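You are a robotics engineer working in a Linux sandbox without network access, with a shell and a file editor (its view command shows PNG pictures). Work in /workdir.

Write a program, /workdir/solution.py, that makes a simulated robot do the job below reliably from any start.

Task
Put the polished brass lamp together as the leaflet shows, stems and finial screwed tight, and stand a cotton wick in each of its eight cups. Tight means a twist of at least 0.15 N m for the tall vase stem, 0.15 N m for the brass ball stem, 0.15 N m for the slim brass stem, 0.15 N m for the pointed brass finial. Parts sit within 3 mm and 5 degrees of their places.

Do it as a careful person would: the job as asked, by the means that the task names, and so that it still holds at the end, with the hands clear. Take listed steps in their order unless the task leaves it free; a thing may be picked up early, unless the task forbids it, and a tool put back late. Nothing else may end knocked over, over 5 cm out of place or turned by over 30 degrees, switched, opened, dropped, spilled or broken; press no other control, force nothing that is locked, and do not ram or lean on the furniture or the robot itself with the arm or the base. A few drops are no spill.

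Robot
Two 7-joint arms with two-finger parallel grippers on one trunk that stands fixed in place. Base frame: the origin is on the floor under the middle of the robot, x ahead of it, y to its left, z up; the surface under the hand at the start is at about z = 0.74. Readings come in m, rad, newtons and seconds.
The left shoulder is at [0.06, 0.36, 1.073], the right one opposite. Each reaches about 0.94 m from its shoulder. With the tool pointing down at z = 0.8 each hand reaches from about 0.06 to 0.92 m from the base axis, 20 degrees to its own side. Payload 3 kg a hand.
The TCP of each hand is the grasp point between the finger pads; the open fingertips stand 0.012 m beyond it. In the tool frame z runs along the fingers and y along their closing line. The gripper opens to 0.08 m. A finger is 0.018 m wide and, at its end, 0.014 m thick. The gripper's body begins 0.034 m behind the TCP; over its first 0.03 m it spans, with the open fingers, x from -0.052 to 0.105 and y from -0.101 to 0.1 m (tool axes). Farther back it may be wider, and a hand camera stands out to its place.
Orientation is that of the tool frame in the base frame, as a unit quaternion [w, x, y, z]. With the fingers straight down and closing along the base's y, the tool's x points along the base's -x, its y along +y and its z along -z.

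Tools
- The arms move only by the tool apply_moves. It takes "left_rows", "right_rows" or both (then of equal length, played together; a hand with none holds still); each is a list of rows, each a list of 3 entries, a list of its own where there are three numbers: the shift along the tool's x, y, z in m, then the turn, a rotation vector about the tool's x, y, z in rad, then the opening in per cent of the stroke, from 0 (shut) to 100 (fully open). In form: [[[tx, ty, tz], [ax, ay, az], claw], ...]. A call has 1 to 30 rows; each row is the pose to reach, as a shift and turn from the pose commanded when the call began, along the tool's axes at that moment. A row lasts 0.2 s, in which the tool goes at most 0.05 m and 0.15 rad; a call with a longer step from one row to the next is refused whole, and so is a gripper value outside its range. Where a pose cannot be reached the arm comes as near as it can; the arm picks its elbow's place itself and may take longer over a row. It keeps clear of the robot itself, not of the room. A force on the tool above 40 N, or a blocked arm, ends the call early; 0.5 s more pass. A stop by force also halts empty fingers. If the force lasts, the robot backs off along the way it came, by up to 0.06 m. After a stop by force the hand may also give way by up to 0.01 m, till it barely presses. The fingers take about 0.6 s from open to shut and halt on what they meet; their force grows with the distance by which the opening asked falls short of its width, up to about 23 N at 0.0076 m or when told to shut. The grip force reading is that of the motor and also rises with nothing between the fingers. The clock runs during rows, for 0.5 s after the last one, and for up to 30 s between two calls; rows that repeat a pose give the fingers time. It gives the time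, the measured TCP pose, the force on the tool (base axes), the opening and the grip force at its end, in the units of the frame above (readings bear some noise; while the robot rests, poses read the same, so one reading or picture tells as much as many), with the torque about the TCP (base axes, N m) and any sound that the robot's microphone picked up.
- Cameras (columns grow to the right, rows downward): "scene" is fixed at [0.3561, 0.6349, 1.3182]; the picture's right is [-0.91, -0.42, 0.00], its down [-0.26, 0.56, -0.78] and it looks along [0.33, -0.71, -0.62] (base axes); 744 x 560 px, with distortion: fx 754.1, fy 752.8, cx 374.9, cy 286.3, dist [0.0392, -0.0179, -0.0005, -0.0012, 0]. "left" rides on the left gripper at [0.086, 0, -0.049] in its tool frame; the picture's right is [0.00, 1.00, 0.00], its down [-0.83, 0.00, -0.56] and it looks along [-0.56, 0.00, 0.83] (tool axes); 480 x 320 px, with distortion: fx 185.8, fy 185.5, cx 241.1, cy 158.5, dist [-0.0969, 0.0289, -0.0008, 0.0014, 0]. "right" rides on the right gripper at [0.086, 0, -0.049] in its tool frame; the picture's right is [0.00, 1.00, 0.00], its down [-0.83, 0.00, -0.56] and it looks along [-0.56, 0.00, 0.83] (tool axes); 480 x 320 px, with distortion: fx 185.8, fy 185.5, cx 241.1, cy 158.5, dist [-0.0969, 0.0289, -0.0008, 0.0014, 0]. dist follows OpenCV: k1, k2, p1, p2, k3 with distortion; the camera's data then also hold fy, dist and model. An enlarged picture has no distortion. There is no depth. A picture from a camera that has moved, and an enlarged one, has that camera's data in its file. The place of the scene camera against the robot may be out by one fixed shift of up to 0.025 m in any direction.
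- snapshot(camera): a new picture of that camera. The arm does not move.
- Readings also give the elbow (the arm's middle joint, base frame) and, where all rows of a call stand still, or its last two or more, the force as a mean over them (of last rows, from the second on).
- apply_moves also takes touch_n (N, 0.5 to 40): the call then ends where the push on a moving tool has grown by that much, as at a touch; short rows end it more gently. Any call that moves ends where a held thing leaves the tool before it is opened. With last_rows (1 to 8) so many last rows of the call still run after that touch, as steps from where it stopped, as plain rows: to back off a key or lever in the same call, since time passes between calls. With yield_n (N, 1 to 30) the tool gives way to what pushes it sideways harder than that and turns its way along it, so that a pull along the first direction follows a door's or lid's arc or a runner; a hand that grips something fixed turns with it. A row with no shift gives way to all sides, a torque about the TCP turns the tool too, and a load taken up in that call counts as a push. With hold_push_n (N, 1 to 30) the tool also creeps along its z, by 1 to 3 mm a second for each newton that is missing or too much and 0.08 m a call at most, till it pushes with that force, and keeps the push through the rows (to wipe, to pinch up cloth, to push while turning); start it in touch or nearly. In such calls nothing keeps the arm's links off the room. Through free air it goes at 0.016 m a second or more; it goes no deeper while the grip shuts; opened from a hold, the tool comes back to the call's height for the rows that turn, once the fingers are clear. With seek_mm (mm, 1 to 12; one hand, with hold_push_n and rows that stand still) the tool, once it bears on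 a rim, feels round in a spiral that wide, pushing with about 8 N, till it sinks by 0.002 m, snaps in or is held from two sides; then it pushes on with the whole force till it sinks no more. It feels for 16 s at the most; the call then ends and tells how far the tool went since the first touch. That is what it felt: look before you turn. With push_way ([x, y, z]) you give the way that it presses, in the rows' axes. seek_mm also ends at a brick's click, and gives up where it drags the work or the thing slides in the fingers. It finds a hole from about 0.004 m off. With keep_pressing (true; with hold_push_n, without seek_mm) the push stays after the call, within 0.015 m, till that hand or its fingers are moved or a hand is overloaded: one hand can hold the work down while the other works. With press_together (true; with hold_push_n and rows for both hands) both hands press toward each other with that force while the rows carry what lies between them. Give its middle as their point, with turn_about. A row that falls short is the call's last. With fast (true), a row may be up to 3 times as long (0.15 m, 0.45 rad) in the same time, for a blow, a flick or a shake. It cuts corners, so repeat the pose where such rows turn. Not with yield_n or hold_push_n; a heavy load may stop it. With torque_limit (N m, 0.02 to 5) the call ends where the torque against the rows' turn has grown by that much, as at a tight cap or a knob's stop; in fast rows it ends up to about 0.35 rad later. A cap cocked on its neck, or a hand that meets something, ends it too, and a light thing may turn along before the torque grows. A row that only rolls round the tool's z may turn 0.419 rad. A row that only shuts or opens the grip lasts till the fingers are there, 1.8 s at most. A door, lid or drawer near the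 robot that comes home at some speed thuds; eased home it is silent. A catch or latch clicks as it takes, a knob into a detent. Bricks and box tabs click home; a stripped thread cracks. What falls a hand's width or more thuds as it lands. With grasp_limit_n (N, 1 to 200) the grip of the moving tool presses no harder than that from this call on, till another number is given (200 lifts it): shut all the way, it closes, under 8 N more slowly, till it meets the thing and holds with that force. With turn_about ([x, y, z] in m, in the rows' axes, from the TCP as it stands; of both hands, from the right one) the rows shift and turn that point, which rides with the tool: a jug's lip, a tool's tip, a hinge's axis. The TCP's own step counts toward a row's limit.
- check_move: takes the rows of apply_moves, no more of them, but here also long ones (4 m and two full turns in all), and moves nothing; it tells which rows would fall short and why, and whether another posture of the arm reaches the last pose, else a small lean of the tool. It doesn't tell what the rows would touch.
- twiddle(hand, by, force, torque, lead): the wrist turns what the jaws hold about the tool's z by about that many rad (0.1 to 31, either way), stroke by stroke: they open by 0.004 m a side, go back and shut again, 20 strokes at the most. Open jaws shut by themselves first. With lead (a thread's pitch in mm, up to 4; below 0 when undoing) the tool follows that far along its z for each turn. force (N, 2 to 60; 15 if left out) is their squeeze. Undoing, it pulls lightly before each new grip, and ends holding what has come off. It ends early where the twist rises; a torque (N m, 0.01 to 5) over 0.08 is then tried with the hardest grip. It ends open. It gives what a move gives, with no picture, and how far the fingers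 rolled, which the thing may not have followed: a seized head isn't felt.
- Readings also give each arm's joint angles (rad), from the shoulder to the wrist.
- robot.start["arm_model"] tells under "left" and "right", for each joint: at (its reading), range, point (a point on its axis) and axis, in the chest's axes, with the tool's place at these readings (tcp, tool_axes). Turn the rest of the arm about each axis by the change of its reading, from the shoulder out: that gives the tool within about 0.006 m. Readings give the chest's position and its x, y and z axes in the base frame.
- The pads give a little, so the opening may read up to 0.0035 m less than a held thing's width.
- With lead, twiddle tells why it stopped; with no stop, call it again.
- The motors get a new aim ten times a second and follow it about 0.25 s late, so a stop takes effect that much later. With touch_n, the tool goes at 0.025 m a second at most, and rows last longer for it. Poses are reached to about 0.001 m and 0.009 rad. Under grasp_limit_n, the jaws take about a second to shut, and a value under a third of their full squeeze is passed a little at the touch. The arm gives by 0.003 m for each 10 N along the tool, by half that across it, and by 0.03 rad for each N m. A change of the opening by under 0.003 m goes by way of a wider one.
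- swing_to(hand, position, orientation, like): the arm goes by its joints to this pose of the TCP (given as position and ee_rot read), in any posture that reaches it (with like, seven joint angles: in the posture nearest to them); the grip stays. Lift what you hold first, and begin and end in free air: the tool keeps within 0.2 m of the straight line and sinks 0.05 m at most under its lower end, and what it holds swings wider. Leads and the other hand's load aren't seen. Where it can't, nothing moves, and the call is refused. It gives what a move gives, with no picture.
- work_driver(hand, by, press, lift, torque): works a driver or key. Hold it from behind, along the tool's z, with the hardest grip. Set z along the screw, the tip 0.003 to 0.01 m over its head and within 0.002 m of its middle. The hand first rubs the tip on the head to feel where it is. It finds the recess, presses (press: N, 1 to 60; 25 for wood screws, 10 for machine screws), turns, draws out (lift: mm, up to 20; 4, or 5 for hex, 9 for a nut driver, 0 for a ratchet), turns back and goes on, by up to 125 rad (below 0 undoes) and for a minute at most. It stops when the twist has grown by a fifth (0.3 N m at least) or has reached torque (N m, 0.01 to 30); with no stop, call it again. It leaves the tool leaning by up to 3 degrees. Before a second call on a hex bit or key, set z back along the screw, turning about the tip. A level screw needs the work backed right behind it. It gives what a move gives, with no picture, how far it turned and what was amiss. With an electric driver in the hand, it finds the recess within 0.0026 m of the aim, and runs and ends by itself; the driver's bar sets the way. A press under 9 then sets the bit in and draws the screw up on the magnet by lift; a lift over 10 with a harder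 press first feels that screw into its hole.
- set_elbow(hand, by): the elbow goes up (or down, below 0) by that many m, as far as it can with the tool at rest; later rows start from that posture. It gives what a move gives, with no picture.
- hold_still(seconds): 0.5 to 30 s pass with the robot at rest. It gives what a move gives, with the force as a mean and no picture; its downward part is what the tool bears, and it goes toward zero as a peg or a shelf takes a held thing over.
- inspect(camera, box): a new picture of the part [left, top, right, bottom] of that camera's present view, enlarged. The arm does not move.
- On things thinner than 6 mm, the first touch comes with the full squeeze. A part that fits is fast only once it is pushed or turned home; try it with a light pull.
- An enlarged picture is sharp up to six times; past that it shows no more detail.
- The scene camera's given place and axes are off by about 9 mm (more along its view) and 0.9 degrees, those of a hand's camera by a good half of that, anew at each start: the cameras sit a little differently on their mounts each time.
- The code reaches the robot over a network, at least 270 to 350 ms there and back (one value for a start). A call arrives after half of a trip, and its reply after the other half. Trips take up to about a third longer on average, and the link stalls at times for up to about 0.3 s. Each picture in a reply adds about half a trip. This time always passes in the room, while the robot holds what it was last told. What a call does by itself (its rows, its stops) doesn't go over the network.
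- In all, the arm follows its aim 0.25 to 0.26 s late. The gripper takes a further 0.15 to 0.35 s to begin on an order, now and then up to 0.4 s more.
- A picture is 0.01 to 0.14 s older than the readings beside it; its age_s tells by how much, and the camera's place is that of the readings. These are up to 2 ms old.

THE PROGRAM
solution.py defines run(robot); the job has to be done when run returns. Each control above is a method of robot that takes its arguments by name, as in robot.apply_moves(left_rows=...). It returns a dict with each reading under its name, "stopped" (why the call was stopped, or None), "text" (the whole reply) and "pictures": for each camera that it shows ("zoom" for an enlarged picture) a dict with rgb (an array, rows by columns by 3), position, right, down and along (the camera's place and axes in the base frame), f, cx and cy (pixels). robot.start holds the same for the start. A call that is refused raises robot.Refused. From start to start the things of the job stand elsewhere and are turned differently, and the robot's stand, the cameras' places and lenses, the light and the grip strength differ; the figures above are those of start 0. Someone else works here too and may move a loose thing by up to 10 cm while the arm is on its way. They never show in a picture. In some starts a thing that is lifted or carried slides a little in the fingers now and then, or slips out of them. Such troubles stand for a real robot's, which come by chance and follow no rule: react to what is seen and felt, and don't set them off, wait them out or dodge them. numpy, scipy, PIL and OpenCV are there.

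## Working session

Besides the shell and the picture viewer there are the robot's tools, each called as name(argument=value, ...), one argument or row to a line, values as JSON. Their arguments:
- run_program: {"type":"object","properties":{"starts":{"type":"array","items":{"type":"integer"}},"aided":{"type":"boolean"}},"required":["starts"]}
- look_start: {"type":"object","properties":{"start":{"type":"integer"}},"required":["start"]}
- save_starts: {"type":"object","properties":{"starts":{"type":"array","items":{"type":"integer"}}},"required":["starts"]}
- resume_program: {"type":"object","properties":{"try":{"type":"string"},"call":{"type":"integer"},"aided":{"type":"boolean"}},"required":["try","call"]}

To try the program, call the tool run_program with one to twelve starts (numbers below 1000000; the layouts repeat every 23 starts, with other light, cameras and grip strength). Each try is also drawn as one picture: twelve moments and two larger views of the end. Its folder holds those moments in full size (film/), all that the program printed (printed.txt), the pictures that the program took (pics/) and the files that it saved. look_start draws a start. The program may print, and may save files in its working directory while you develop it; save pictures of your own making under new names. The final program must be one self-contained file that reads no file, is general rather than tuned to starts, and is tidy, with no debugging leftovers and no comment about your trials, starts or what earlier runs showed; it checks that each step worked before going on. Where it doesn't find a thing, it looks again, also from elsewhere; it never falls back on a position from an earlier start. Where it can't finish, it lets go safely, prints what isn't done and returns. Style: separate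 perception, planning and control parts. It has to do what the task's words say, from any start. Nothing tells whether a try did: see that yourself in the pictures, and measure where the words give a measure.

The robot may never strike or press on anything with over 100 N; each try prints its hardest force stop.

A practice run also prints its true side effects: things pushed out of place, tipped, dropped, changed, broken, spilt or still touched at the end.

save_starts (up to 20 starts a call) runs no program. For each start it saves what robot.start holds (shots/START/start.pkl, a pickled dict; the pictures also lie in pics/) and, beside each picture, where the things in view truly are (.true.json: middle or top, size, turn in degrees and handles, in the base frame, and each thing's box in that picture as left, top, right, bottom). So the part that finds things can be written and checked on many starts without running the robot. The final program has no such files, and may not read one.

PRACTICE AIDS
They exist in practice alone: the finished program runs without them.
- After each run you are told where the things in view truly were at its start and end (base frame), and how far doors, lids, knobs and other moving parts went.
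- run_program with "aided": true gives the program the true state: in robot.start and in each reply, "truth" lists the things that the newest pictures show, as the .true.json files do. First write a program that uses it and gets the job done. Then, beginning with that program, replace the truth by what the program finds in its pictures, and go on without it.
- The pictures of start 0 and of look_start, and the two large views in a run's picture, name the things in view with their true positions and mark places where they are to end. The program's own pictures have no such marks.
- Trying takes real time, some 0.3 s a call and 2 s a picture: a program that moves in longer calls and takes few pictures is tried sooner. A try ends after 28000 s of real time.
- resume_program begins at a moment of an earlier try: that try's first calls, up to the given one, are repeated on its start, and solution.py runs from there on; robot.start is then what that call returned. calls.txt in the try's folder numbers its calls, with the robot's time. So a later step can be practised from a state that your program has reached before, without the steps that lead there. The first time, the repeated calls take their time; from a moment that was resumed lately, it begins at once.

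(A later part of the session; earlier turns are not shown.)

View /workdir/tmp/sheetA.png

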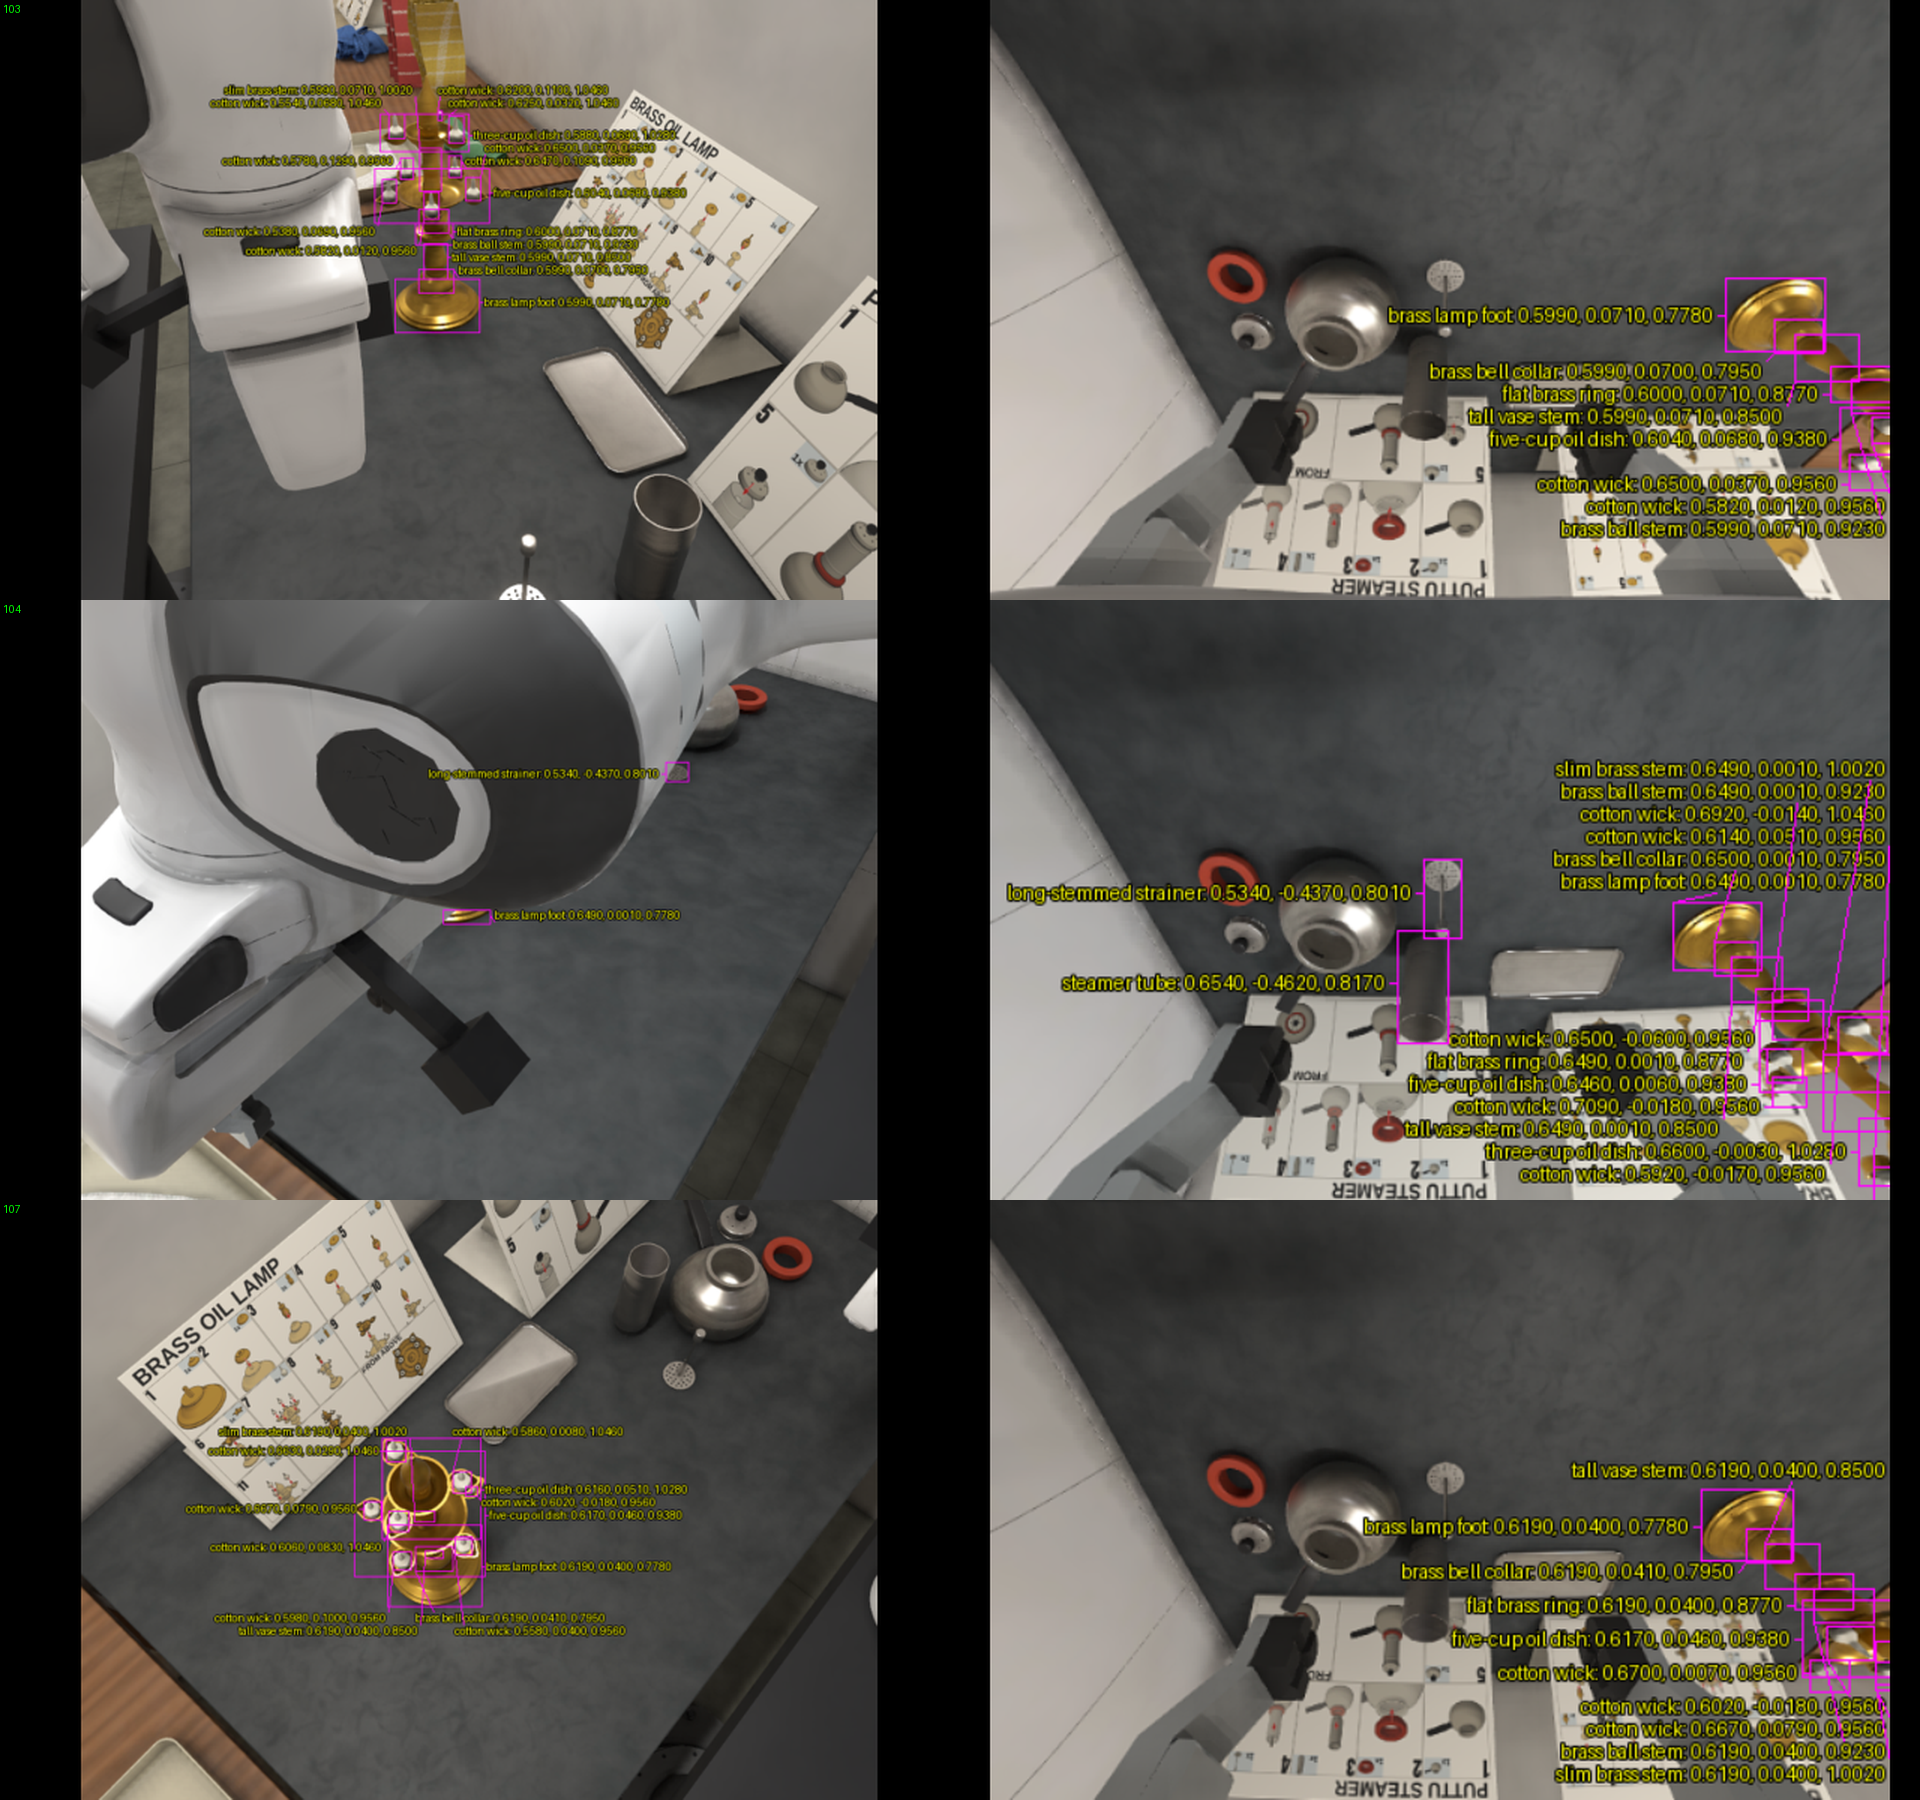

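View /workdir/tmp/sheetB.png

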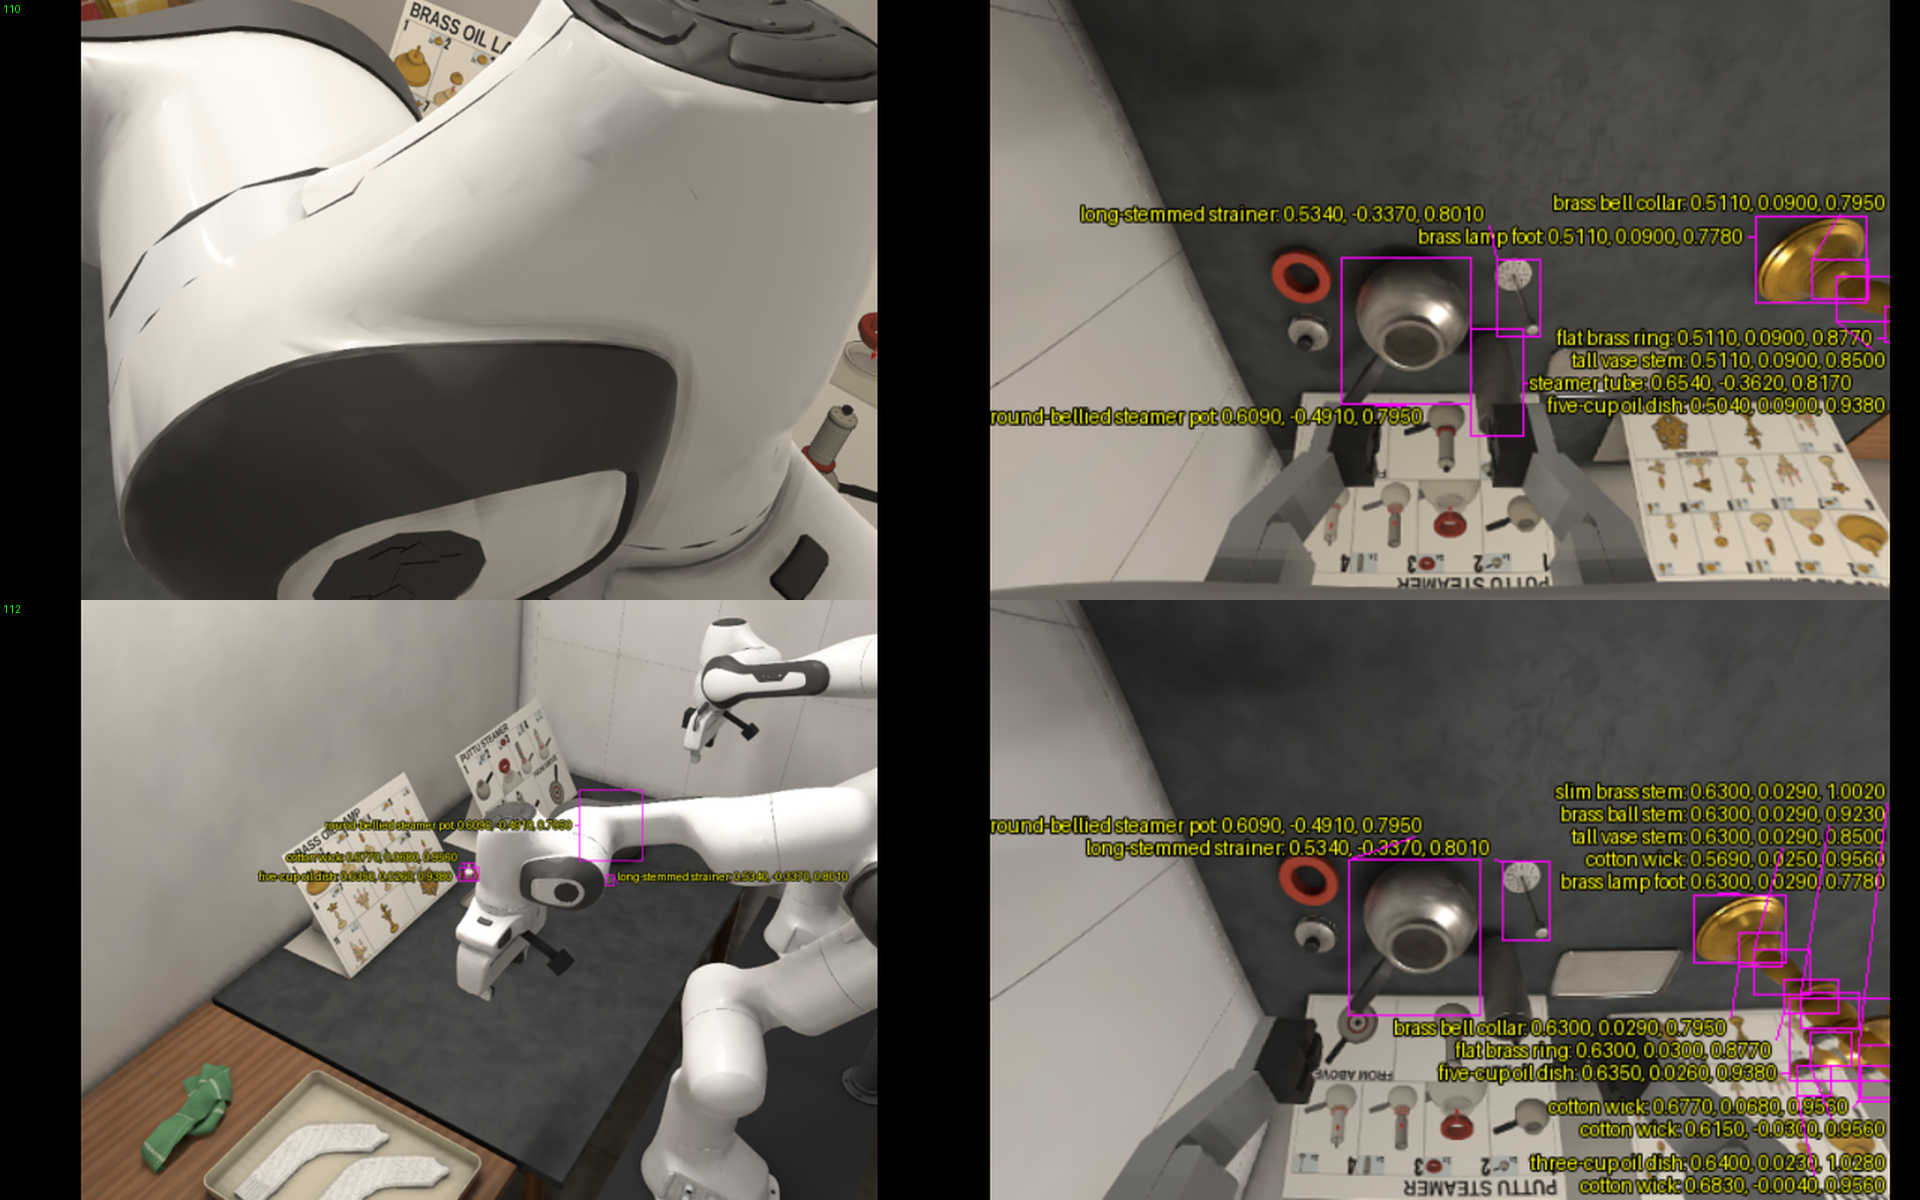

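```bash
cd /workdir && ls -la runs/026_start*/rec.pkl runs/026_start77/ 2>&1 | head -40; cat dev/build.sh; cat dev/hook.py; cat dev/sum.sh
```

```text
ls: cannot access 'runs/026_start*/rec.pkl': No such file or directory
runs/026_start77/:
total 84168
drwxr-xr-x   2 agent agent    4096 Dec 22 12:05 .
drwxr-xr-x 106 agent agent    4096 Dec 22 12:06 ..
-rw-r--r--   1 agent agent   16151 Jan  1  1970 calls.txt
-rw-r--r--   1 agent agent 1918019 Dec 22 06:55 ck157.z
-rw-r--r--   1 agent agent 1918480 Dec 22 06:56 ck174.z
-rw-r--r--   1 agent agent 1918534 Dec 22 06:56 ck191.z
-rw-r--r--   1 agent agent 1918947 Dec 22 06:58 ck210.z
-rw-r--r--   1 agent agent 1919034 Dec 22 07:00 ck228.z
-rw-r--r--   1 agent agent 1919004 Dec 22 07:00 ck245.z
-rw-r--r--   1 agent agent 1919039 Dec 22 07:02 ck266.z
-rw-r--r--   1 agent agent 1919099 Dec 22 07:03 ck286.z
-rw-r--r--   1 agent agent 1919145 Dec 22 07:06 ck296.z
-rw-r--r--   1 agent agent 1919073 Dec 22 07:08 ck326.z
-rw-r--r--   1 agent agent 1919113 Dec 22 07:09 ck356.z
-rw-r--r--   1 agent agent 1919069 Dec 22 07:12 ck366.z
-rw-r--r--   1 agent agent 1919126 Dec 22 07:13 ck387.z
-rw-r--r--   1 agent agent 1919233 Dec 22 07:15 ck408.z
-rw-r--r--   1 agent agent 1919174 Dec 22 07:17 ck429.z
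-rw-r--r--   1 agent agent 1919178 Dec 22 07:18 ck449.z
-rw-r--r--   1 agent agent 1919190 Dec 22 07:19 ck470.z
-rw-r--r--   1 agent agent 1919183 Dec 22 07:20 ck490.z
-rw-r--r--   1 agent agent 1919201 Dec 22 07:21 ck513.z
-rw-r--r--   1 agent agent 1919241 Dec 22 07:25 ck523.z
-rw-r--r--   1 agent agent 1919212 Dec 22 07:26 ck526.z
-rw-r--r--   1 agent agent 1919213 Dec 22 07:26 ck530.z
-rw-r--r--   1 agent agent 1919244 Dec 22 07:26 ck535.z
-rw-r--r--   1 agent agent 1919203 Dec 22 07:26 ck537.z
-rw-r--r--   1 agent agent 1919267 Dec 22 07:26 ck542.z
-rw-r--r--   1 agent agent 1919263 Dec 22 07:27 ck544.z
-rw-r--r--   1 agent agent 1919195 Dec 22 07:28 ck566.z
-rw-r--r--   1 agent agent 1919219 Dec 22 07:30 ck596.z
-rw-r--r--   1 agent agent 1919240 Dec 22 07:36 ck608.z
-rw-r--r--   1 agent agent 1919257 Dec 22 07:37 ck610.z
-rw-r--r--   1 agent agent 1919238 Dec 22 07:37 ck612.z
-rw-r--r--   1 agent agent 1919295 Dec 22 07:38 ck633.z
-rw-r--r--   1 agent agent 1919307 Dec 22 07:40 ck654.z
-rw-r--r--   1 agent agent 1919303 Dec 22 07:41 ck675.z
#!/bin/bash
# build.sh [extra dev files]: dev build with the recorder; build.sh final: the clean file
cd /workdir
if [ "$1" = final ]; then cat src/*.py | grep -vE '^\s*note\(' > solution.py; else cat src/*.py "$@" dev/hook.py > solution.py; fi
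python -m py_compile solution.py && wc -l solution.py

# ---- dev hook ----
import pickle as _pk, time as _tm, traceback as _tb, os as _os, io as _io, zlib as _zl
_LOG=open('log.txt','w'); _REC=open('rec.pkl','wb')
def log(*a):
    print(*a,file=_LOG); _LOG.flush()
def _fmt(a):
    if isinstance(a,Thing): return a.part.name.replace(' ','_')+str((a.pose.at*1000).round(1))
    if isinstance(a,Pose): return 'P'+str((a.at*1000).round(1))+str(np.degrees(Rotation.from_matrix(a.axes if a.axes[2,2]>0 else FINGERS_DOWN@a.axes).as_rotvec()).round(1))
    if isinstance(a,np.ndarray): return str((a*1000).round(2))
    if isinstance(a,float): return '%.4g'%a
    return str(a)
def note(*a): log('>',*map(_fmt,a))
np.set_printoptions(suppress=True)
def _pack(r):
    r=dict(r)
    if r.get('pictures'): r['pictures']={k:dict(p,rgb=cv2.imencode('.png',p['rgb'],[cv2.IMWRITE_PNG_COMPRESSION,1])[1]) for k,p in r['pictures'].items()}
    return r
class _Rec:
    def __init__(s,robot):
        s._r=robot; s.start=robot.start; s.Refused=robot.Refused; s.n=0; s.truth=robot.start.get('truth'); s.tag=''
        _pk.dump(('start',{},_pack(robot.start),''),_REC)
    def __getattr__(s,name):
        def call(**kw):
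            s.n+=1
            try: r=getattr(s._r,name)(**kw)
            except s.Refused as e:
                log(s.n,name,'REFUSED',e); _pk.dump((name,kw,str(e),s.tag),_REC); _REC.flush(); raise
            _pk.dump((name,kw,_pack(r),s.tag),_REC); _REC.flush()
            if r.get('truth'): s.truth=r['truth']
            side=kw.get('hand') or ('left' if 'left_rows' in kw else 'right')
            o={k:v for k,v in kw.items() if not k.endswith('rows')}
            if 'time' in r and name not in('snapshot','inspect'):
                g=lambda k:r[side+'_'+k]
                ex=[l for l in r['text'].split('\n') if not l.startswith(('time','left_','right_','chest','truth')) and 'joints allow' not in l]
                log(f"#{s.n} {r['time']:.0f}s {name[:5]} {side[0]} n{len(kw.get(side+'_rows',[]))}",g('position'),'F',g('ft_force'),'w',g('grip_width'),g('grip_force'),o or '',[e[:110] for e in ex] or '')
            else: log(f"#{s.n} {name}")
            return r
        return call
class _Saver(_pk.Pickler):
    def persistent_id(s,o):
        if isinstance(o,type) and globals().get(o.__name__) is o and o.__module__==__name__: return ('class',o.__name__)
        if isinstance(o,Part): return ('part',o.name)
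        if isinstance(o,Arm): return ('arm',o.side)
        if isinstance(o,_Rec): return ('robot',0)
        if isinstance(o,View): return ('none',0)
class _Loader(_pk.Unpickler):
    def persistent_load(s,p):
        k,n=p
        return {'class':lambda:globals()[n],'part':lambda:next(q for q in (*BRASS_PARTS,WICK) if q.name==n),'arm':lambda:ARMS[n],'robot':lambda:globals().get('ROBOT'),'none':lambda:None}[k]()
def _load(path): return _Loader(_io.BytesIO(_zl.decompress(open(path,'rb').read()))).load()
_step=Job.step; _SAVED=[-1]
def _saving_step(job):
    if ROBOT.n!=_SAVED[0]:
        _SAVED[0]=ROBOT.n; b=_io.BytesIO(); c=job.bench.clutter; f=c.field; c.field=None
        _Saver(b).dump(job); c.field=f; open(f'ck{ROBOT.n}.z','wb').write(_zl.compress(b.getvalue(),1))
        log('== checkpoint',ROBOT.n,'cpu %.0f'%_tm.process_time())
    return _step(job)
Job.step=_saving_step
_recover=Job.recover; _SEEN=Counter()
def _counting(job,t):
    k=str(t)[:40]; _SEEN[k]+=1
    _recover(job,t)
    if _SEEN[k]>=(8 if 'wick' in k else 5): raise Hopeless('DEV: loop '+k)
Job.recover=_counting
def _restore(path):
    job=_load(path); c=job.bench.clutter; c.__init__(c.heights,c.open_table==0,c.boards); return job
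_run=run
def run(robot):
    global ROBOT
    ROBOT=_Rec(robot); t=_tm.process_time()
    log('can read workdir',_os.path.exists('/workdir/NOTES.md'),_os.getcwd())
    try:
        if globals().get('RESUME'):
            ROBOT.n=int(RESUME.split('/ck')[-1][:-2]); j=_restore(RESUME); globals().get('TWEAK',lambda j:0)(j); j.build(); j.stand_clear(); print(j.undone())
        else: _run(ROBOT)
    except Exception:
        log(_tb.format_exc()); print('CRASH',_tb.format_exc()[-200:])
    log('cpu',_tm.process_time()-t)
#!/bin/bash
# sum.sh RUN: short account of each try
cd /workdir
for d in runs/$1_start*; do
  echo "== $d shifts $(grep -c '^> SHIFT' $d/log.txt) pecks $(grep -c '^> peck' $d/log.txt) wicks $(grep -c '^> WICK' $d/log.txt) maxoff $(grep '^> wick' $d/log.txt | awk '{print $3*1000}' | sort -n | tail -3 | xargs) screwed $(grep '^> screwed' $d/log.txt | awk '{print substr($(NF-1),1,1) substr($NF,1,1)}' | xargs)"
  grep -nE "^> TROUBLE|REFUSED|Traceback" $d/log.txt | cut -c1-150
  python dev/chk.py $(basename $d)
done
```

```bash
cd /workdir && cat src/r_work.py
```

```text
SEATED = 0.18
TWISTS = (0.25, 0.21, 0.18, 0.16)


class HoleSearch:
    """A belief about where a stud's tip is. A bore's mouth is a cone, so the nearer a miss, the deeper it ends."""

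    MOUTH, CATCH = 2.6 * MM, 0.75 * MM

    def __init__(self, tip):
        steps = np.linspace(-4, 4, 41) * MM
        offsets = np.array([(x, y, 0) for x in steps for y in steps])
        spread = np.linalg.norm(offsets, axis=1) / MM
        self.places, self.heights = tip + offsets, tip[2] + steps
        self.belief = np.outer(np.exp(-0.5 * (spread / 0.7) ** 2) + 0.05 * np.exp(-0.5 * (spread / 1.7) ** 2),
                               np.exp(-0.5 * (steps / MM - 0.3) ** 2))

    def catches(self, aims):
        return np.exp(-(apart(aims[..., None, :], self.places) / self.CATCH) ** 3)

    def best(self):
        return self.places[(self.catches(self.places) @ self.belief.sum(1)).argmax()]

    def missed(self, base):
        """Take in where the part's base was stopped."""
        sinks = np.maximum(self.MOUTH - apart(self.places, base), 0)
        errors = base[2] + sinks[:, None] - self.heights
        self.belief *= (1 - 0.85 * self.catches(base))[:, None] * (np.exp(-0.5 * (errors / (0.3 * MM)) ** 2) + 0.05)
        self.belief /= self.belief.sum()


class Worker:
    """The skills of a hand with one part: taking it, standing it, putting it on the stud and screwing it."""

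    def __init__(self, hand, bench):
        self.hand, self.bench = hand, bench
        self.hold_seen = True

    def sight(self, thing, reach):
        """Look closely at a thing and correct its pose. Gives the picture."""
        view = self.hand.zoom_on([thing], reach + 5 * MM)
        pose, support = locate(thing, view, reach, self.bench.hiding(thing))
        note("sight", thing, pose, support)
        if support < enough(thing.part):
            raise Lost(thing, "is not where it was")
        self.bench.place(thing, pose)
        return view

    def glimpse(self, thing, reach):
        """Like a sight, but it may come to nothing where something is in the way. Gives the pictures that show it."""
        try:
            return [self.sight(thing, reach)]
        except Lost:
            if self.bench.space().sees(self.hand.preview().pose.at, thing) > 6 * MM:
                raise
            return []

    def take(self, thing, grasp):
        """Pick up a thing, looking at it again on the way down."""
        hand, hold, planned = self.hand, grasp.hold, replace(thing)

        def over(height):
            if np.linalg.norm(thing.ends - planned.ends, axis=1).max() > 5 * MM:
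                raise Shifted(f"the {thing.part.name} is off the place that was planned for")
            return grasp.pose.shifted(thing.middle - planned.middle + UP * height)

        def descend(height):
            if hand.feel(over(height), 6) and hand.pose.at[2] > over(height + 3 * MM).at[2]:
                raise Missed(thing, "could not be got at")

        hand.opening = hold.gap
        hand.enter(grasp.pose, UP * grasp.lift, self.bench.space())
        views = self.glimpse(thing, 0.02)
        descend(0.036)
        views += self.glimpse(thing, 6 * MM if views else 0.012)
        if len(views) == 2:
            thing.pose = triangulate(thing, views, self.bench.hiding(thing))
        note("both", thing, thing.pose)
        descend(0.0)
        hand.grip(0, grasp_limit_n=8 if thing.part is WICK else 200)
        if not -4.5 * MM < hand.width - hold.width < 5 * MM:
            hand.grip(hold.gap)
            raise Missed(thing, "did not come between the fingers")
        hand.take_up(thing, hold, hold.after if hold.thin and not thing.fallen else self.measure_hold(thing))
        hand.source = hand.aim
        note("held", thing, hand.held)
        hand.move(hand.aim.shifted(UP * 0.008), pace=0.004)
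        hand.withdraw(0.02)

    def measure_hold(self, thing):
        """The pose in the tool's frame of a thing that is gripped but still rests where it was."""
        view = self.hand.zoom_on([thing], 6 * MM)
        pose, support = fit(thing.model, [view], SLIDING, 2.5 * MM, self.bench.hiding(thing), thing.part.balance)
        note("gripped", thing, pose, support)
        tool = self.hand.tool_in(view)
        centred = thing.pose.shifted(-tool.axes[:, 1] * tool.inward(thing.middle)[1] * (1, 1, 0))
        credible = support > (0.6 if thing.part is WICK else 0.35) and apart(pose.at, centred.at) < 3 * MM
        return tool.inverse() @ (pose if credible else centred)

    def check_hold(self):
        """See whether the part has slid in the fingers, and note how it sits now. Tells whether it has."""
        hand, thing = self.hand, self.hand.load
        view = hand.zoom_on([thing], 0.012)
        pose, support, before = refit_held(thing, hand.tool_in(view), view, hand.hold.thin)
        shift = np.linalg.norm(Thing(thing.part, pose).ends - thing.ends, axis=1).max()
        note("hold", thing, pose, support, before, shift, hand.tool_in(view).inverse() @ pose)
        self.hold_seen = max(support, before) > 0.3
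        slid = self.hold_seen and shift > MM and support > before + 0.1
        if slid:
            hand.take_up(thing, hand.hold, hand.tool_in(view).inverse() @ pose)
        return slid

    def carry_to(self, spot, aside=0.0):
        """Carry the part to over a spot. Gives the tool pose that sets it there."""
        hand, thing = self.hand, self.hand.load
        for _ in range(4):
            pose = footing(hand.arm, thing.part, spot, hand.held, hand.hold.gap)[1]
            if pose is None:
                raise NoWay(f"the {thing.part.name} can't be set down as it is held")
            hand.enter(pose, UP * spot.lift - aside * pose.axes[:, 0], self.bench.space([thing]), 0.025)
            if not self.check_hold():
                return pose
        raise Trouble(f"the {thing.part.name} keeps sliding in the fingers")

    def carry_to_lamp(self, spot, top, aside=0.0):
        """Carry the part to over a spot on this part of the lamp. Gives its yaw there, and a picture of the lamp."""
        yaw = (self.carry_to(spot, aside) @ self.hand.held).yaw
        if not self.hold_seen:
            raise Trouble(f"the {self.hand.load.part.name} can't be made out in the fingers")
        before = top.pose.at
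        view = self.sight(top, 8 * MM)
        if apart(top.pose.at, before) > 6 * MM:
            raise Shifted("the lamp has moved")
        return yaw, view

    def tool_for(self, base, yaw):
        return upright(*base, yaw) @ self.hand.held.inverse()

    def lower(self, height, force, step):
        """Lower the part's base to this height. Tells whether it met something on the way."""
        return self.hand.feel(self.hand.aim.shifted(UP * (height - self.hand.load.pose.at[2])), force, step)

    def let_go(self):
        hand = self.hand
        hand.load = None
        hand.grip(hand.hold.gap)

    def stand(self, spot):
        """Set the part down on the table. A wick is too light and soft to be felt landing."""
        hand, thing = self.hand, self.hand.load
        pose = self.carry_to(spot)
        depth = -0.3 * MM if thing.part is WICK and self.hold_seen else 5 * MM
        hand.move(pose.shifted(UP * 0.045), pace=0.02)
        if not hand.feel(pose.shifted(UP * 0.007), 4):
            hand.feel(pose.shifted(-UP * depth), 3.5, 1.2 * MM)
        elif self.hold_seen:
            self.bench.taken.append(spot.pose.at)
            raise Trouble(f"something stands where the {thing.part.name} was to go")
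        self.let_go()
        thing.pose = spot.pose @ upright(0, 0, 0, thing.pose.yaw)
        hand.withdraw()
        self.glimpse(thing, 0.012)

    def put_back(self):
        """Leave the part where it was taken from."""
        hand = self.hand
        hand.enter(hand.source, UP * 0.06, self.bench.space([hand.load]), 0.025)
        hand.feel(hand.source, 4)
        self.let_go()
        hand.withdraw()

    def stud_place(self, view):
        """Where the tip of the lamp's stud is. A loose part round it may be off its middle."""
        lamp = self.bench.lamp
        if lamp.stem is not lamp.parts[-1]:
            pose, _ = fit(lamp.stem.model, [view], SLIDING[:2] * 0.06, MM, self.bench.hiding(lamp.stem))
            lamp.place(lamp.stem, pose)
        return lamp.tip

    def find_stud(self, tip, yaw):
        """Dab the part lightly on the stud's tip till its bore goes over it."""
        hand, thing = self.hand, self.hand.load
        search = HoleSearch(tip)
        hand.move(self.tool_for(tip + UP * 0.025, yaw), pace=0.015)
        self.check_hold()
        for attempt in range(30):
            hand.move(self.tool_for(search.best() + UP * 3.5 * MM, yaw), pace=0.008)
            blocked = self.lower(tip[2] - 4 * MM, 2.5, 0.8 * MM)
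            note("peck", blocked, thing.pose.at - tip)
            if not blocked or thing.pose.at[2] < tip[2] - 2.7 * MM:
                return
            search.missed(thing.pose.at)
            hand.move(hand.aim.shifted(UP * 4 * MM), pace=0.004)
            if attempt % 3 == 0:
                self.check_hold()
        raise Trouble(f"the {thing.part.name} does not go over the stud")

    def mount(self, spot):
        """Lower the part over the lamp's stud till it rests on the part below or on its thread, and leave it there."""
        hand, thing, lamp = self.hand, self.hand.load, self.bench.lamp
        yaw, view = self.carry_to_lamp(spot, lamp.parts[-1], 0.03 if thing.part.cups else 0.0)
        self.find_stud(self.stud_place(view), yaw)
        rest = lamp.perch(thing.part)
        for force in (5, 8):
            self.lower(rest[2] - 2.5 * MM, force, 2 * MM)
            note("rest", thing.pose.at - lamp.tip, thing.pose.at[2] - rest[2])
            if thing.pose.at[2] < rest[2] + 2.5 * MM:
                break
        else:
            raise Trouble(f"the {thing.part.name} sticks on the stud")
        self.let_go()
        self.bench.put_on(thing, thing.pose.yaw)
        hand.withdraw()
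        self.sight(thing, 4 * MM)

    def turn_top(self, by, twist, squeeze=60):
        """Set the hand squarely round the lamp's top part and turn it. Tells whether the twist rose as asked."""
        hand, lamp = self.hand, self.bench.lamp
        top = lamp.parts[-1]
        axes = hand_axes(hand.arm.yaw_and_lean(hand.aim)[0])
        hand.feel(Pose(top.pose.outward(UP * top.part.grip_height), axes), 6, 2.5 * MM)
        rolled, risen = hand.twiddle(by=by, force=squeeze, torque=twist, lead=float(np.copysign(top.part.lead, by)))
        turns = np.clip(np.copysign(rolled, by) / (2 * np.pi), lamp.turns_left - top.part.turns, lamp.turns_left)
        top.pose = top.pose.shifted(-UP * turns * top.part.lead * MM)
        return risen

    def screw(self, grasp):
        """Run the lamp's top part down its thread and tighten it as far as the fingers can."""
        hand, lamp = self.hand, self.bench.lamp
        top = lamp.parts[-1]
        hand.opening = grasp.hold.gap
        hand.enter(grasp.pose, UP * grasp.lift, self.bench.space())
        runs = [(15, 15)] * (top.part.turns // 3) + [(9, 60)] * 2
        seated = any(self.turn_top(by, SEATED, squeeze) for by, squeeze in runs)
        if lamp.turns_left > 1:
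            self.turn_top(2 * np.pi * (lamp.turns_left - top.part.turns) - 1, 1.0)
            hand.grip(grasp.hold.gap)
            raise Trouble(f"the {top.part.name} went askew on its thread")
        top.pose = top.pose.shifted(-UP * lamp.turns_left * top.part.lead * MM)
        if any(self.turn_top(1, twist) for twist in TWISTS if twist > SEATED or not seated) or seated:
            lamp.tight.add(top.part)
        note("screwed", top, seated, top.part in lamp.tight)
        hand.grip(grasp.hold.gap)
        hand.withdraw()
        self.sight(top, 4 * MM)

    def set_wick(self, spot, dish, cup):
        """Stand the wick in a cup."""
        hand, wick = self.hand, self.hand.load
        yaw, _ = self.carry_to_lamp(spot, dish)
        hand.move(self.tool_for(dish.floor_of(cup) + UP * 0.02, yaw), pace=0.015)
        self.check_hold()
        floor = cup_floor(dish, cup, hand.zoom(dish.floor_of(cup), 0.022), 0.6 * MM, self.bench.hiding(dish))
        note("floor", floor - dish.floor_of(cup))
        correction = np.zeros(3)
        for _ in range(5):
            hand.move(*(self.tool_for(floor + correction + UP * height, yaw) for height in (0.013, 0.008)), pace=0.008)
            self.lower(floor[2] + 0.8 * MM, 3, 1.5 * MM)
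            note("cup", wick.pose.at - floor)
            if apart(wick.pose.at, floor) < 0.7 * MM:
                break
            correction -= 0.5 * (wick.pose.at - floor) * (1, 1, 0)
        if wick.pose.at[2] > floor[2] + 4 * MM:
            raise Trouble("the wick does not go into its cup")
        self.let_go()
        wick.pose = Pose(floor)
        self.bench.forget(wick)
        self.bench.lamp.wicks[dish, cup] = wick
        hand.withdraw()

    def wick_astray(self, dish, cup, tolerance):
        """Look at the wick in a cup. Tells whether it leans or is off the cup's middle."""
        wick = self.bench.lamp.wicks[dish, cup]
        view = self.sight(wick, 6 * MM)
        offset = apart(wick.pose.at, cup_floor(dish, cup, view, 4 * MM, self.bench.hiding(dish)))
        lean = lean_of(wick, view, self.bench.hiding(wick))
        note("wick", offset, lean)
        return offset > tolerance or lean > 0.1
```

```bash
cd /workdir && cat dev/chk.py; grep -n "def cup_floor" -A22 src/*.py; grep -n "def lean_of" -A12 src/*.py; grep -n "^WICK" -B2 -A10 src/b_parts.py; grep -n "CUP" src/*.py | head -20; for d in runs/026_start*; do echo "$d $(grep '^> wick' $d/log.txt | awk '{printf "%.1f ", $3*1000}')"; done
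```

```text
"""chk.py RUN [a b]: wick offsets from their cups, by the truth in the replies"""
exec(open('/workdir/dev/lib.py').read())
def geometry(T):
    by={}
    for t in T: by.setdefault(t['name'],[]).append(t)
    out=[]
    stems=[by[n][0] for n in ('tall vase stem','brass ball stem','slim brass stem','brass lamp foot') if n in by]
    ball=by.get('brass ball stem')
    if not ball: return None
    ax=np.mean([s['centre'][:2] for s in stems if np.hypot(*(np.array(s['centre'][:2])-ball[0]['centre'][:2]))<.005],0)
    for name,n,r,z in (('five-cup oil dish',5,.062,.956),('three-cup oil dish',3,.045,1.046)):
        if name not in by or by[name][0]['centre'][2]<.9: continue
        yaw=by[name][0]['yaw']
        W=[w for w in by.get('cotton wick',[]) if abs(w['centre'][2]-z)<.02]
        best=None
        for off in (-90,90):
            res=[]
            for w in W:
                d=np.array(w['centre'][:2])-ax; a=np.degrees(np.arctan2(d[1],d[0]))
                res.append((round(a),round((np.hypot(*d)-r)*1e3,1),round(float(np.radians(wrap(a-yaw-off,360/n))*r*1e3),1),round((w['centre'][2]-z)*1e3),w['tilt']))
            c=sum(abs(x[2]) for x in res)
            if best is None or c<best[0]: best=c,sorted(res),yaw+off
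        out.append((n,best[2]%(360/n),[tuple(map(float,x)) for x in best[1]]))
    return ax,out
if __name__=='__main__':
    R=records(sys.argv[1]); last=None
    rng=range(int(sys.argv[2]),min(len(R),int(sys.argv[3])+1)) if len(sys.argv)>2 else range(len(R)-1,0,-1)
    for n in rng:
        r=R[n][2]
        if isinstance(r,dict) and r.get('truth'):
            g=geometry(r['truth'])
            if g and g[1]:
                s=str(g[1]).replace('.0,',',').replace('.0)',')')
                if s!=last: print(n,R[n][0][:5],g[0].round(4),s)
                last=s
                if len(sys.argv)<=2: break
src/d_find.py:280:def cup_floor(dish, cup, view, reach, others=()):
src/d_find.py-281-    """Where a picture shows the middle of a cup's floor."""
src/d_find.py-282-    pose, support = fit_rims(dish.model, view, reach, [0.0], others)
src/d_find.py-283-    return replace(dish, pose=pose if support > 0.4 else dish.pose).floor_of(cup)
src/d_find.py-284-
src/d_find.py-285-
src/d_find.py-286-def lean_of(thing, view, others=()):
src/d_find.py-287-    """How far a picture shows a thing to lean."""
src/d_find.py-288-    return fit(thing.model, [view], TUMBLING[[0, 1, 3, 4]], 2 * MM, others, thing.part.balance)[0].tilt
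src/d_find.py-289-
src/d_find.py-290-
src/d_find.py-291-def recognise(thing, view, others=()):
src/d_find.py-292-    """Tell how surely an enlarged picture shows this thing about where it is thought to be, and where it is."""
src/d_find.py-293-    pose, support = locate(thing, view, 0.012, others)
src/d_find.py-294-    if thing.part is not WICK:
src/d_find.py-295-        support *= 0.5 + 0.8 * Trace(view, Model(thing.part.solids, pose), MM, others).detail(pose)
src/d_find.py-296-    return support, Thing(thing.part, pose)
src/d_find.py-297-
src/d_find.py-298-
src/d_find.py-299-def covered(place, things):
src/d_find.py-300-    """Tell whether one of these things stands on this place of the table."""
src/d_find.py-301-    return any(apart(place, thing.pose.at) < thing.part.solids[0].radius + 6 * MM
src/d_find.py-302-               for thing in things if thing.pose.at[2] < TABLE_Z + 0.02)
src/d_find.py:286:def lean_of(thing, view, others=()):
src/d_find.py-287-    """How far a picture shows a thing to lean."""
src/d_find.py-288-    return fit(thing.model, [view], TUMBLING[[0, 1, 3, 4]], 2 * MM, others, thing.part.balance)[0].tilt
src/d_find.py-289-
src/d_find.py-290-
src/d_find.py-291-def recognise(thing, view, others=()):
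src/d_find.py-292-    """Tell how surely an enlarged picture shows this thing about where it is thought to be, and where it is."""
src/d_find.py-293-    pose, support = locate(thing, view, 0.012, others)
src/d_find.py-294-    if thing.part is not WICK:
src/d_find.py-295-        support *= 0.5 + 0.8 * Trace(view, Model(thing.part.solids, pose), MM, others).detail(pose)
src/d_find.py-296-    return support, Thing(thing.part, pose)
src/d_find.py-297-
src/d_find.py-298-
177-    [(0, 0), (12.8, 0), (12.3, 11), (13.9, 16.1), (15.3, 22), (14.8, 28), (13.3, 34.2), (7.8, 42.1), (4.5, 52),
178-     (1.5, 63.9), (0, 63.9)]),), 64 * MM, 32 * MM, 30 * MM, 22 * MM, 1.0, 6)
179:WICK = Part("cotton wick", (Solid(
180-    [(0, 0), (7.2, 0), (9.4, 4), (9.6, 8), (9.4, 12.7), (7, 16), (4.6, 18), (3.4, 20), (2.8, 28.1), (1.1, 35.2),
181-     (0, 35.2)]),), 0.0, 19.5 * MM, 18.5 * MM, 9.5 * MM)
182-BRASS_PARTS = (FOOT, COLLAR, VASE, RING, BALL, DISH5, SLIM, DISH3, FINIAL)
183-ALL_PARTS = BRASS_PARTS + (WICK,) * 8
src/b_parts.py:142:    places = [np.array([ring * np.cos(angle), ring * np.sin(angle), CUP_BASE]) * MM for angle in angles]
src/b_parts.py:144:    solids += [Solid(CUP, place, (angle, 1.15)) for place, angle in zip(places, angles)]
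src/b_parts.py:145:    floors = tuple(place + UP * CUP[-1][1] * MM for place in places)
src/b_parts.py:150:CUP_BASE = 12.4
src/b_parts.py:151:CUP = [(0, 0), (9.1, 0), (12.9, 2.3), (15.1, 9.1), (12.6, 9.1), (11.3, 2.8), (0, 2.8)]
runs/026_start69 0.7 0.5 0.4 1.1 0.6 1.2 0.4 0.7 0.8 1.1 0.8 1.0 0.4 1.1 0.7 1.0 0.6 1.2 1.1 1.1 0.6 
runs/026_start71 0.8 0.6 0.4 0.6 2.4 2.0 1.3 0.6 0.8 0.3 1.3 1.6 0.8 0.6 0.7 0.5 0.5 0.3 1.2 1.5 0.9 0.6 1.0 
runs/026_start73 0.4 0.5 0.7 0.4 0.6 0.7 0.9 0.5 0.5 0.4 0.5 0.5 0.5 0.5 0.6 0.5 0.1 0.3 0.7 0.7 0.3 
runs/026_start74 1.1 0.8 0.6 0.3 0.4 0.2 0.9 0.2 0.3 0.9 0.8 1.0 0.8 0.1 0.5 0.3 0.2 0.5 1.2 0.6 1.0 
runs/026_start75 1.4 0.7 0.6 0.7 0.1 0.6 0.9 0.7 0.6 0.2 0.8 0.5 1.1 0.3 0.6 0.6 1.0 0.3 0.6 0.9 1.2 
runs/026_start77 0.4 0.4 0.1 1.0 0.9 2.0 0.5 0.7 1.3 2.1 0.7 0.4 1.7 1.4 0.9 0.4 1.5 2.0 1.1 0.9 1.9 
runs/026_start78 0.1 0.3 0.8 0.7 0.6 0.7 1.0 0.6 0.6 0.5 0.3 0.5 0.5 0.7 1.0 1.0 1.0 0.5 0.7 0.1 0.4 
runs/026_start82 0.2 0.1 1.3 0.3 0.8 0.2 0.3 1.4 0.8 1.5 0.7 0.2 0.8 0.0 0.3 1.6 0.7 1.3 1.0 0.4 1.1 
runs/026_start83 0.4 0.5 0.9 0.5 0.3 0.4 0.8 1.2 1.0 0.4 1.1 0.2 1.0 0.1 0.6 1.0 0.9 0.0 0.8 0.4 1.1 
runs/026_start85 0.6 0.9 0.3 0.9 1.2 0.8 0.7 0.3 1.1 1.7 1.7 0.9 0.7 1.0 0.9 0.9 1.2 1.5 2.2 0.9 1.1 
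runs/026_start86 0.3 0.5 1.1 2.2 0.1 1.1 0.6 1.0 1.7 0.9 0.4 0.4 1.4 0.4 0.4 0.5 1.6 0.5 1.0 0.3 1.7 0.1 
runs/026_start88 0.1 0.5 0.5 0.8 0.1 0.4 0.9 0.1 1.0 1.2 0.1 1.0 0.2 0.2 0.6 0.4 1.1 1.0 0.4 1.2 0.3 
```

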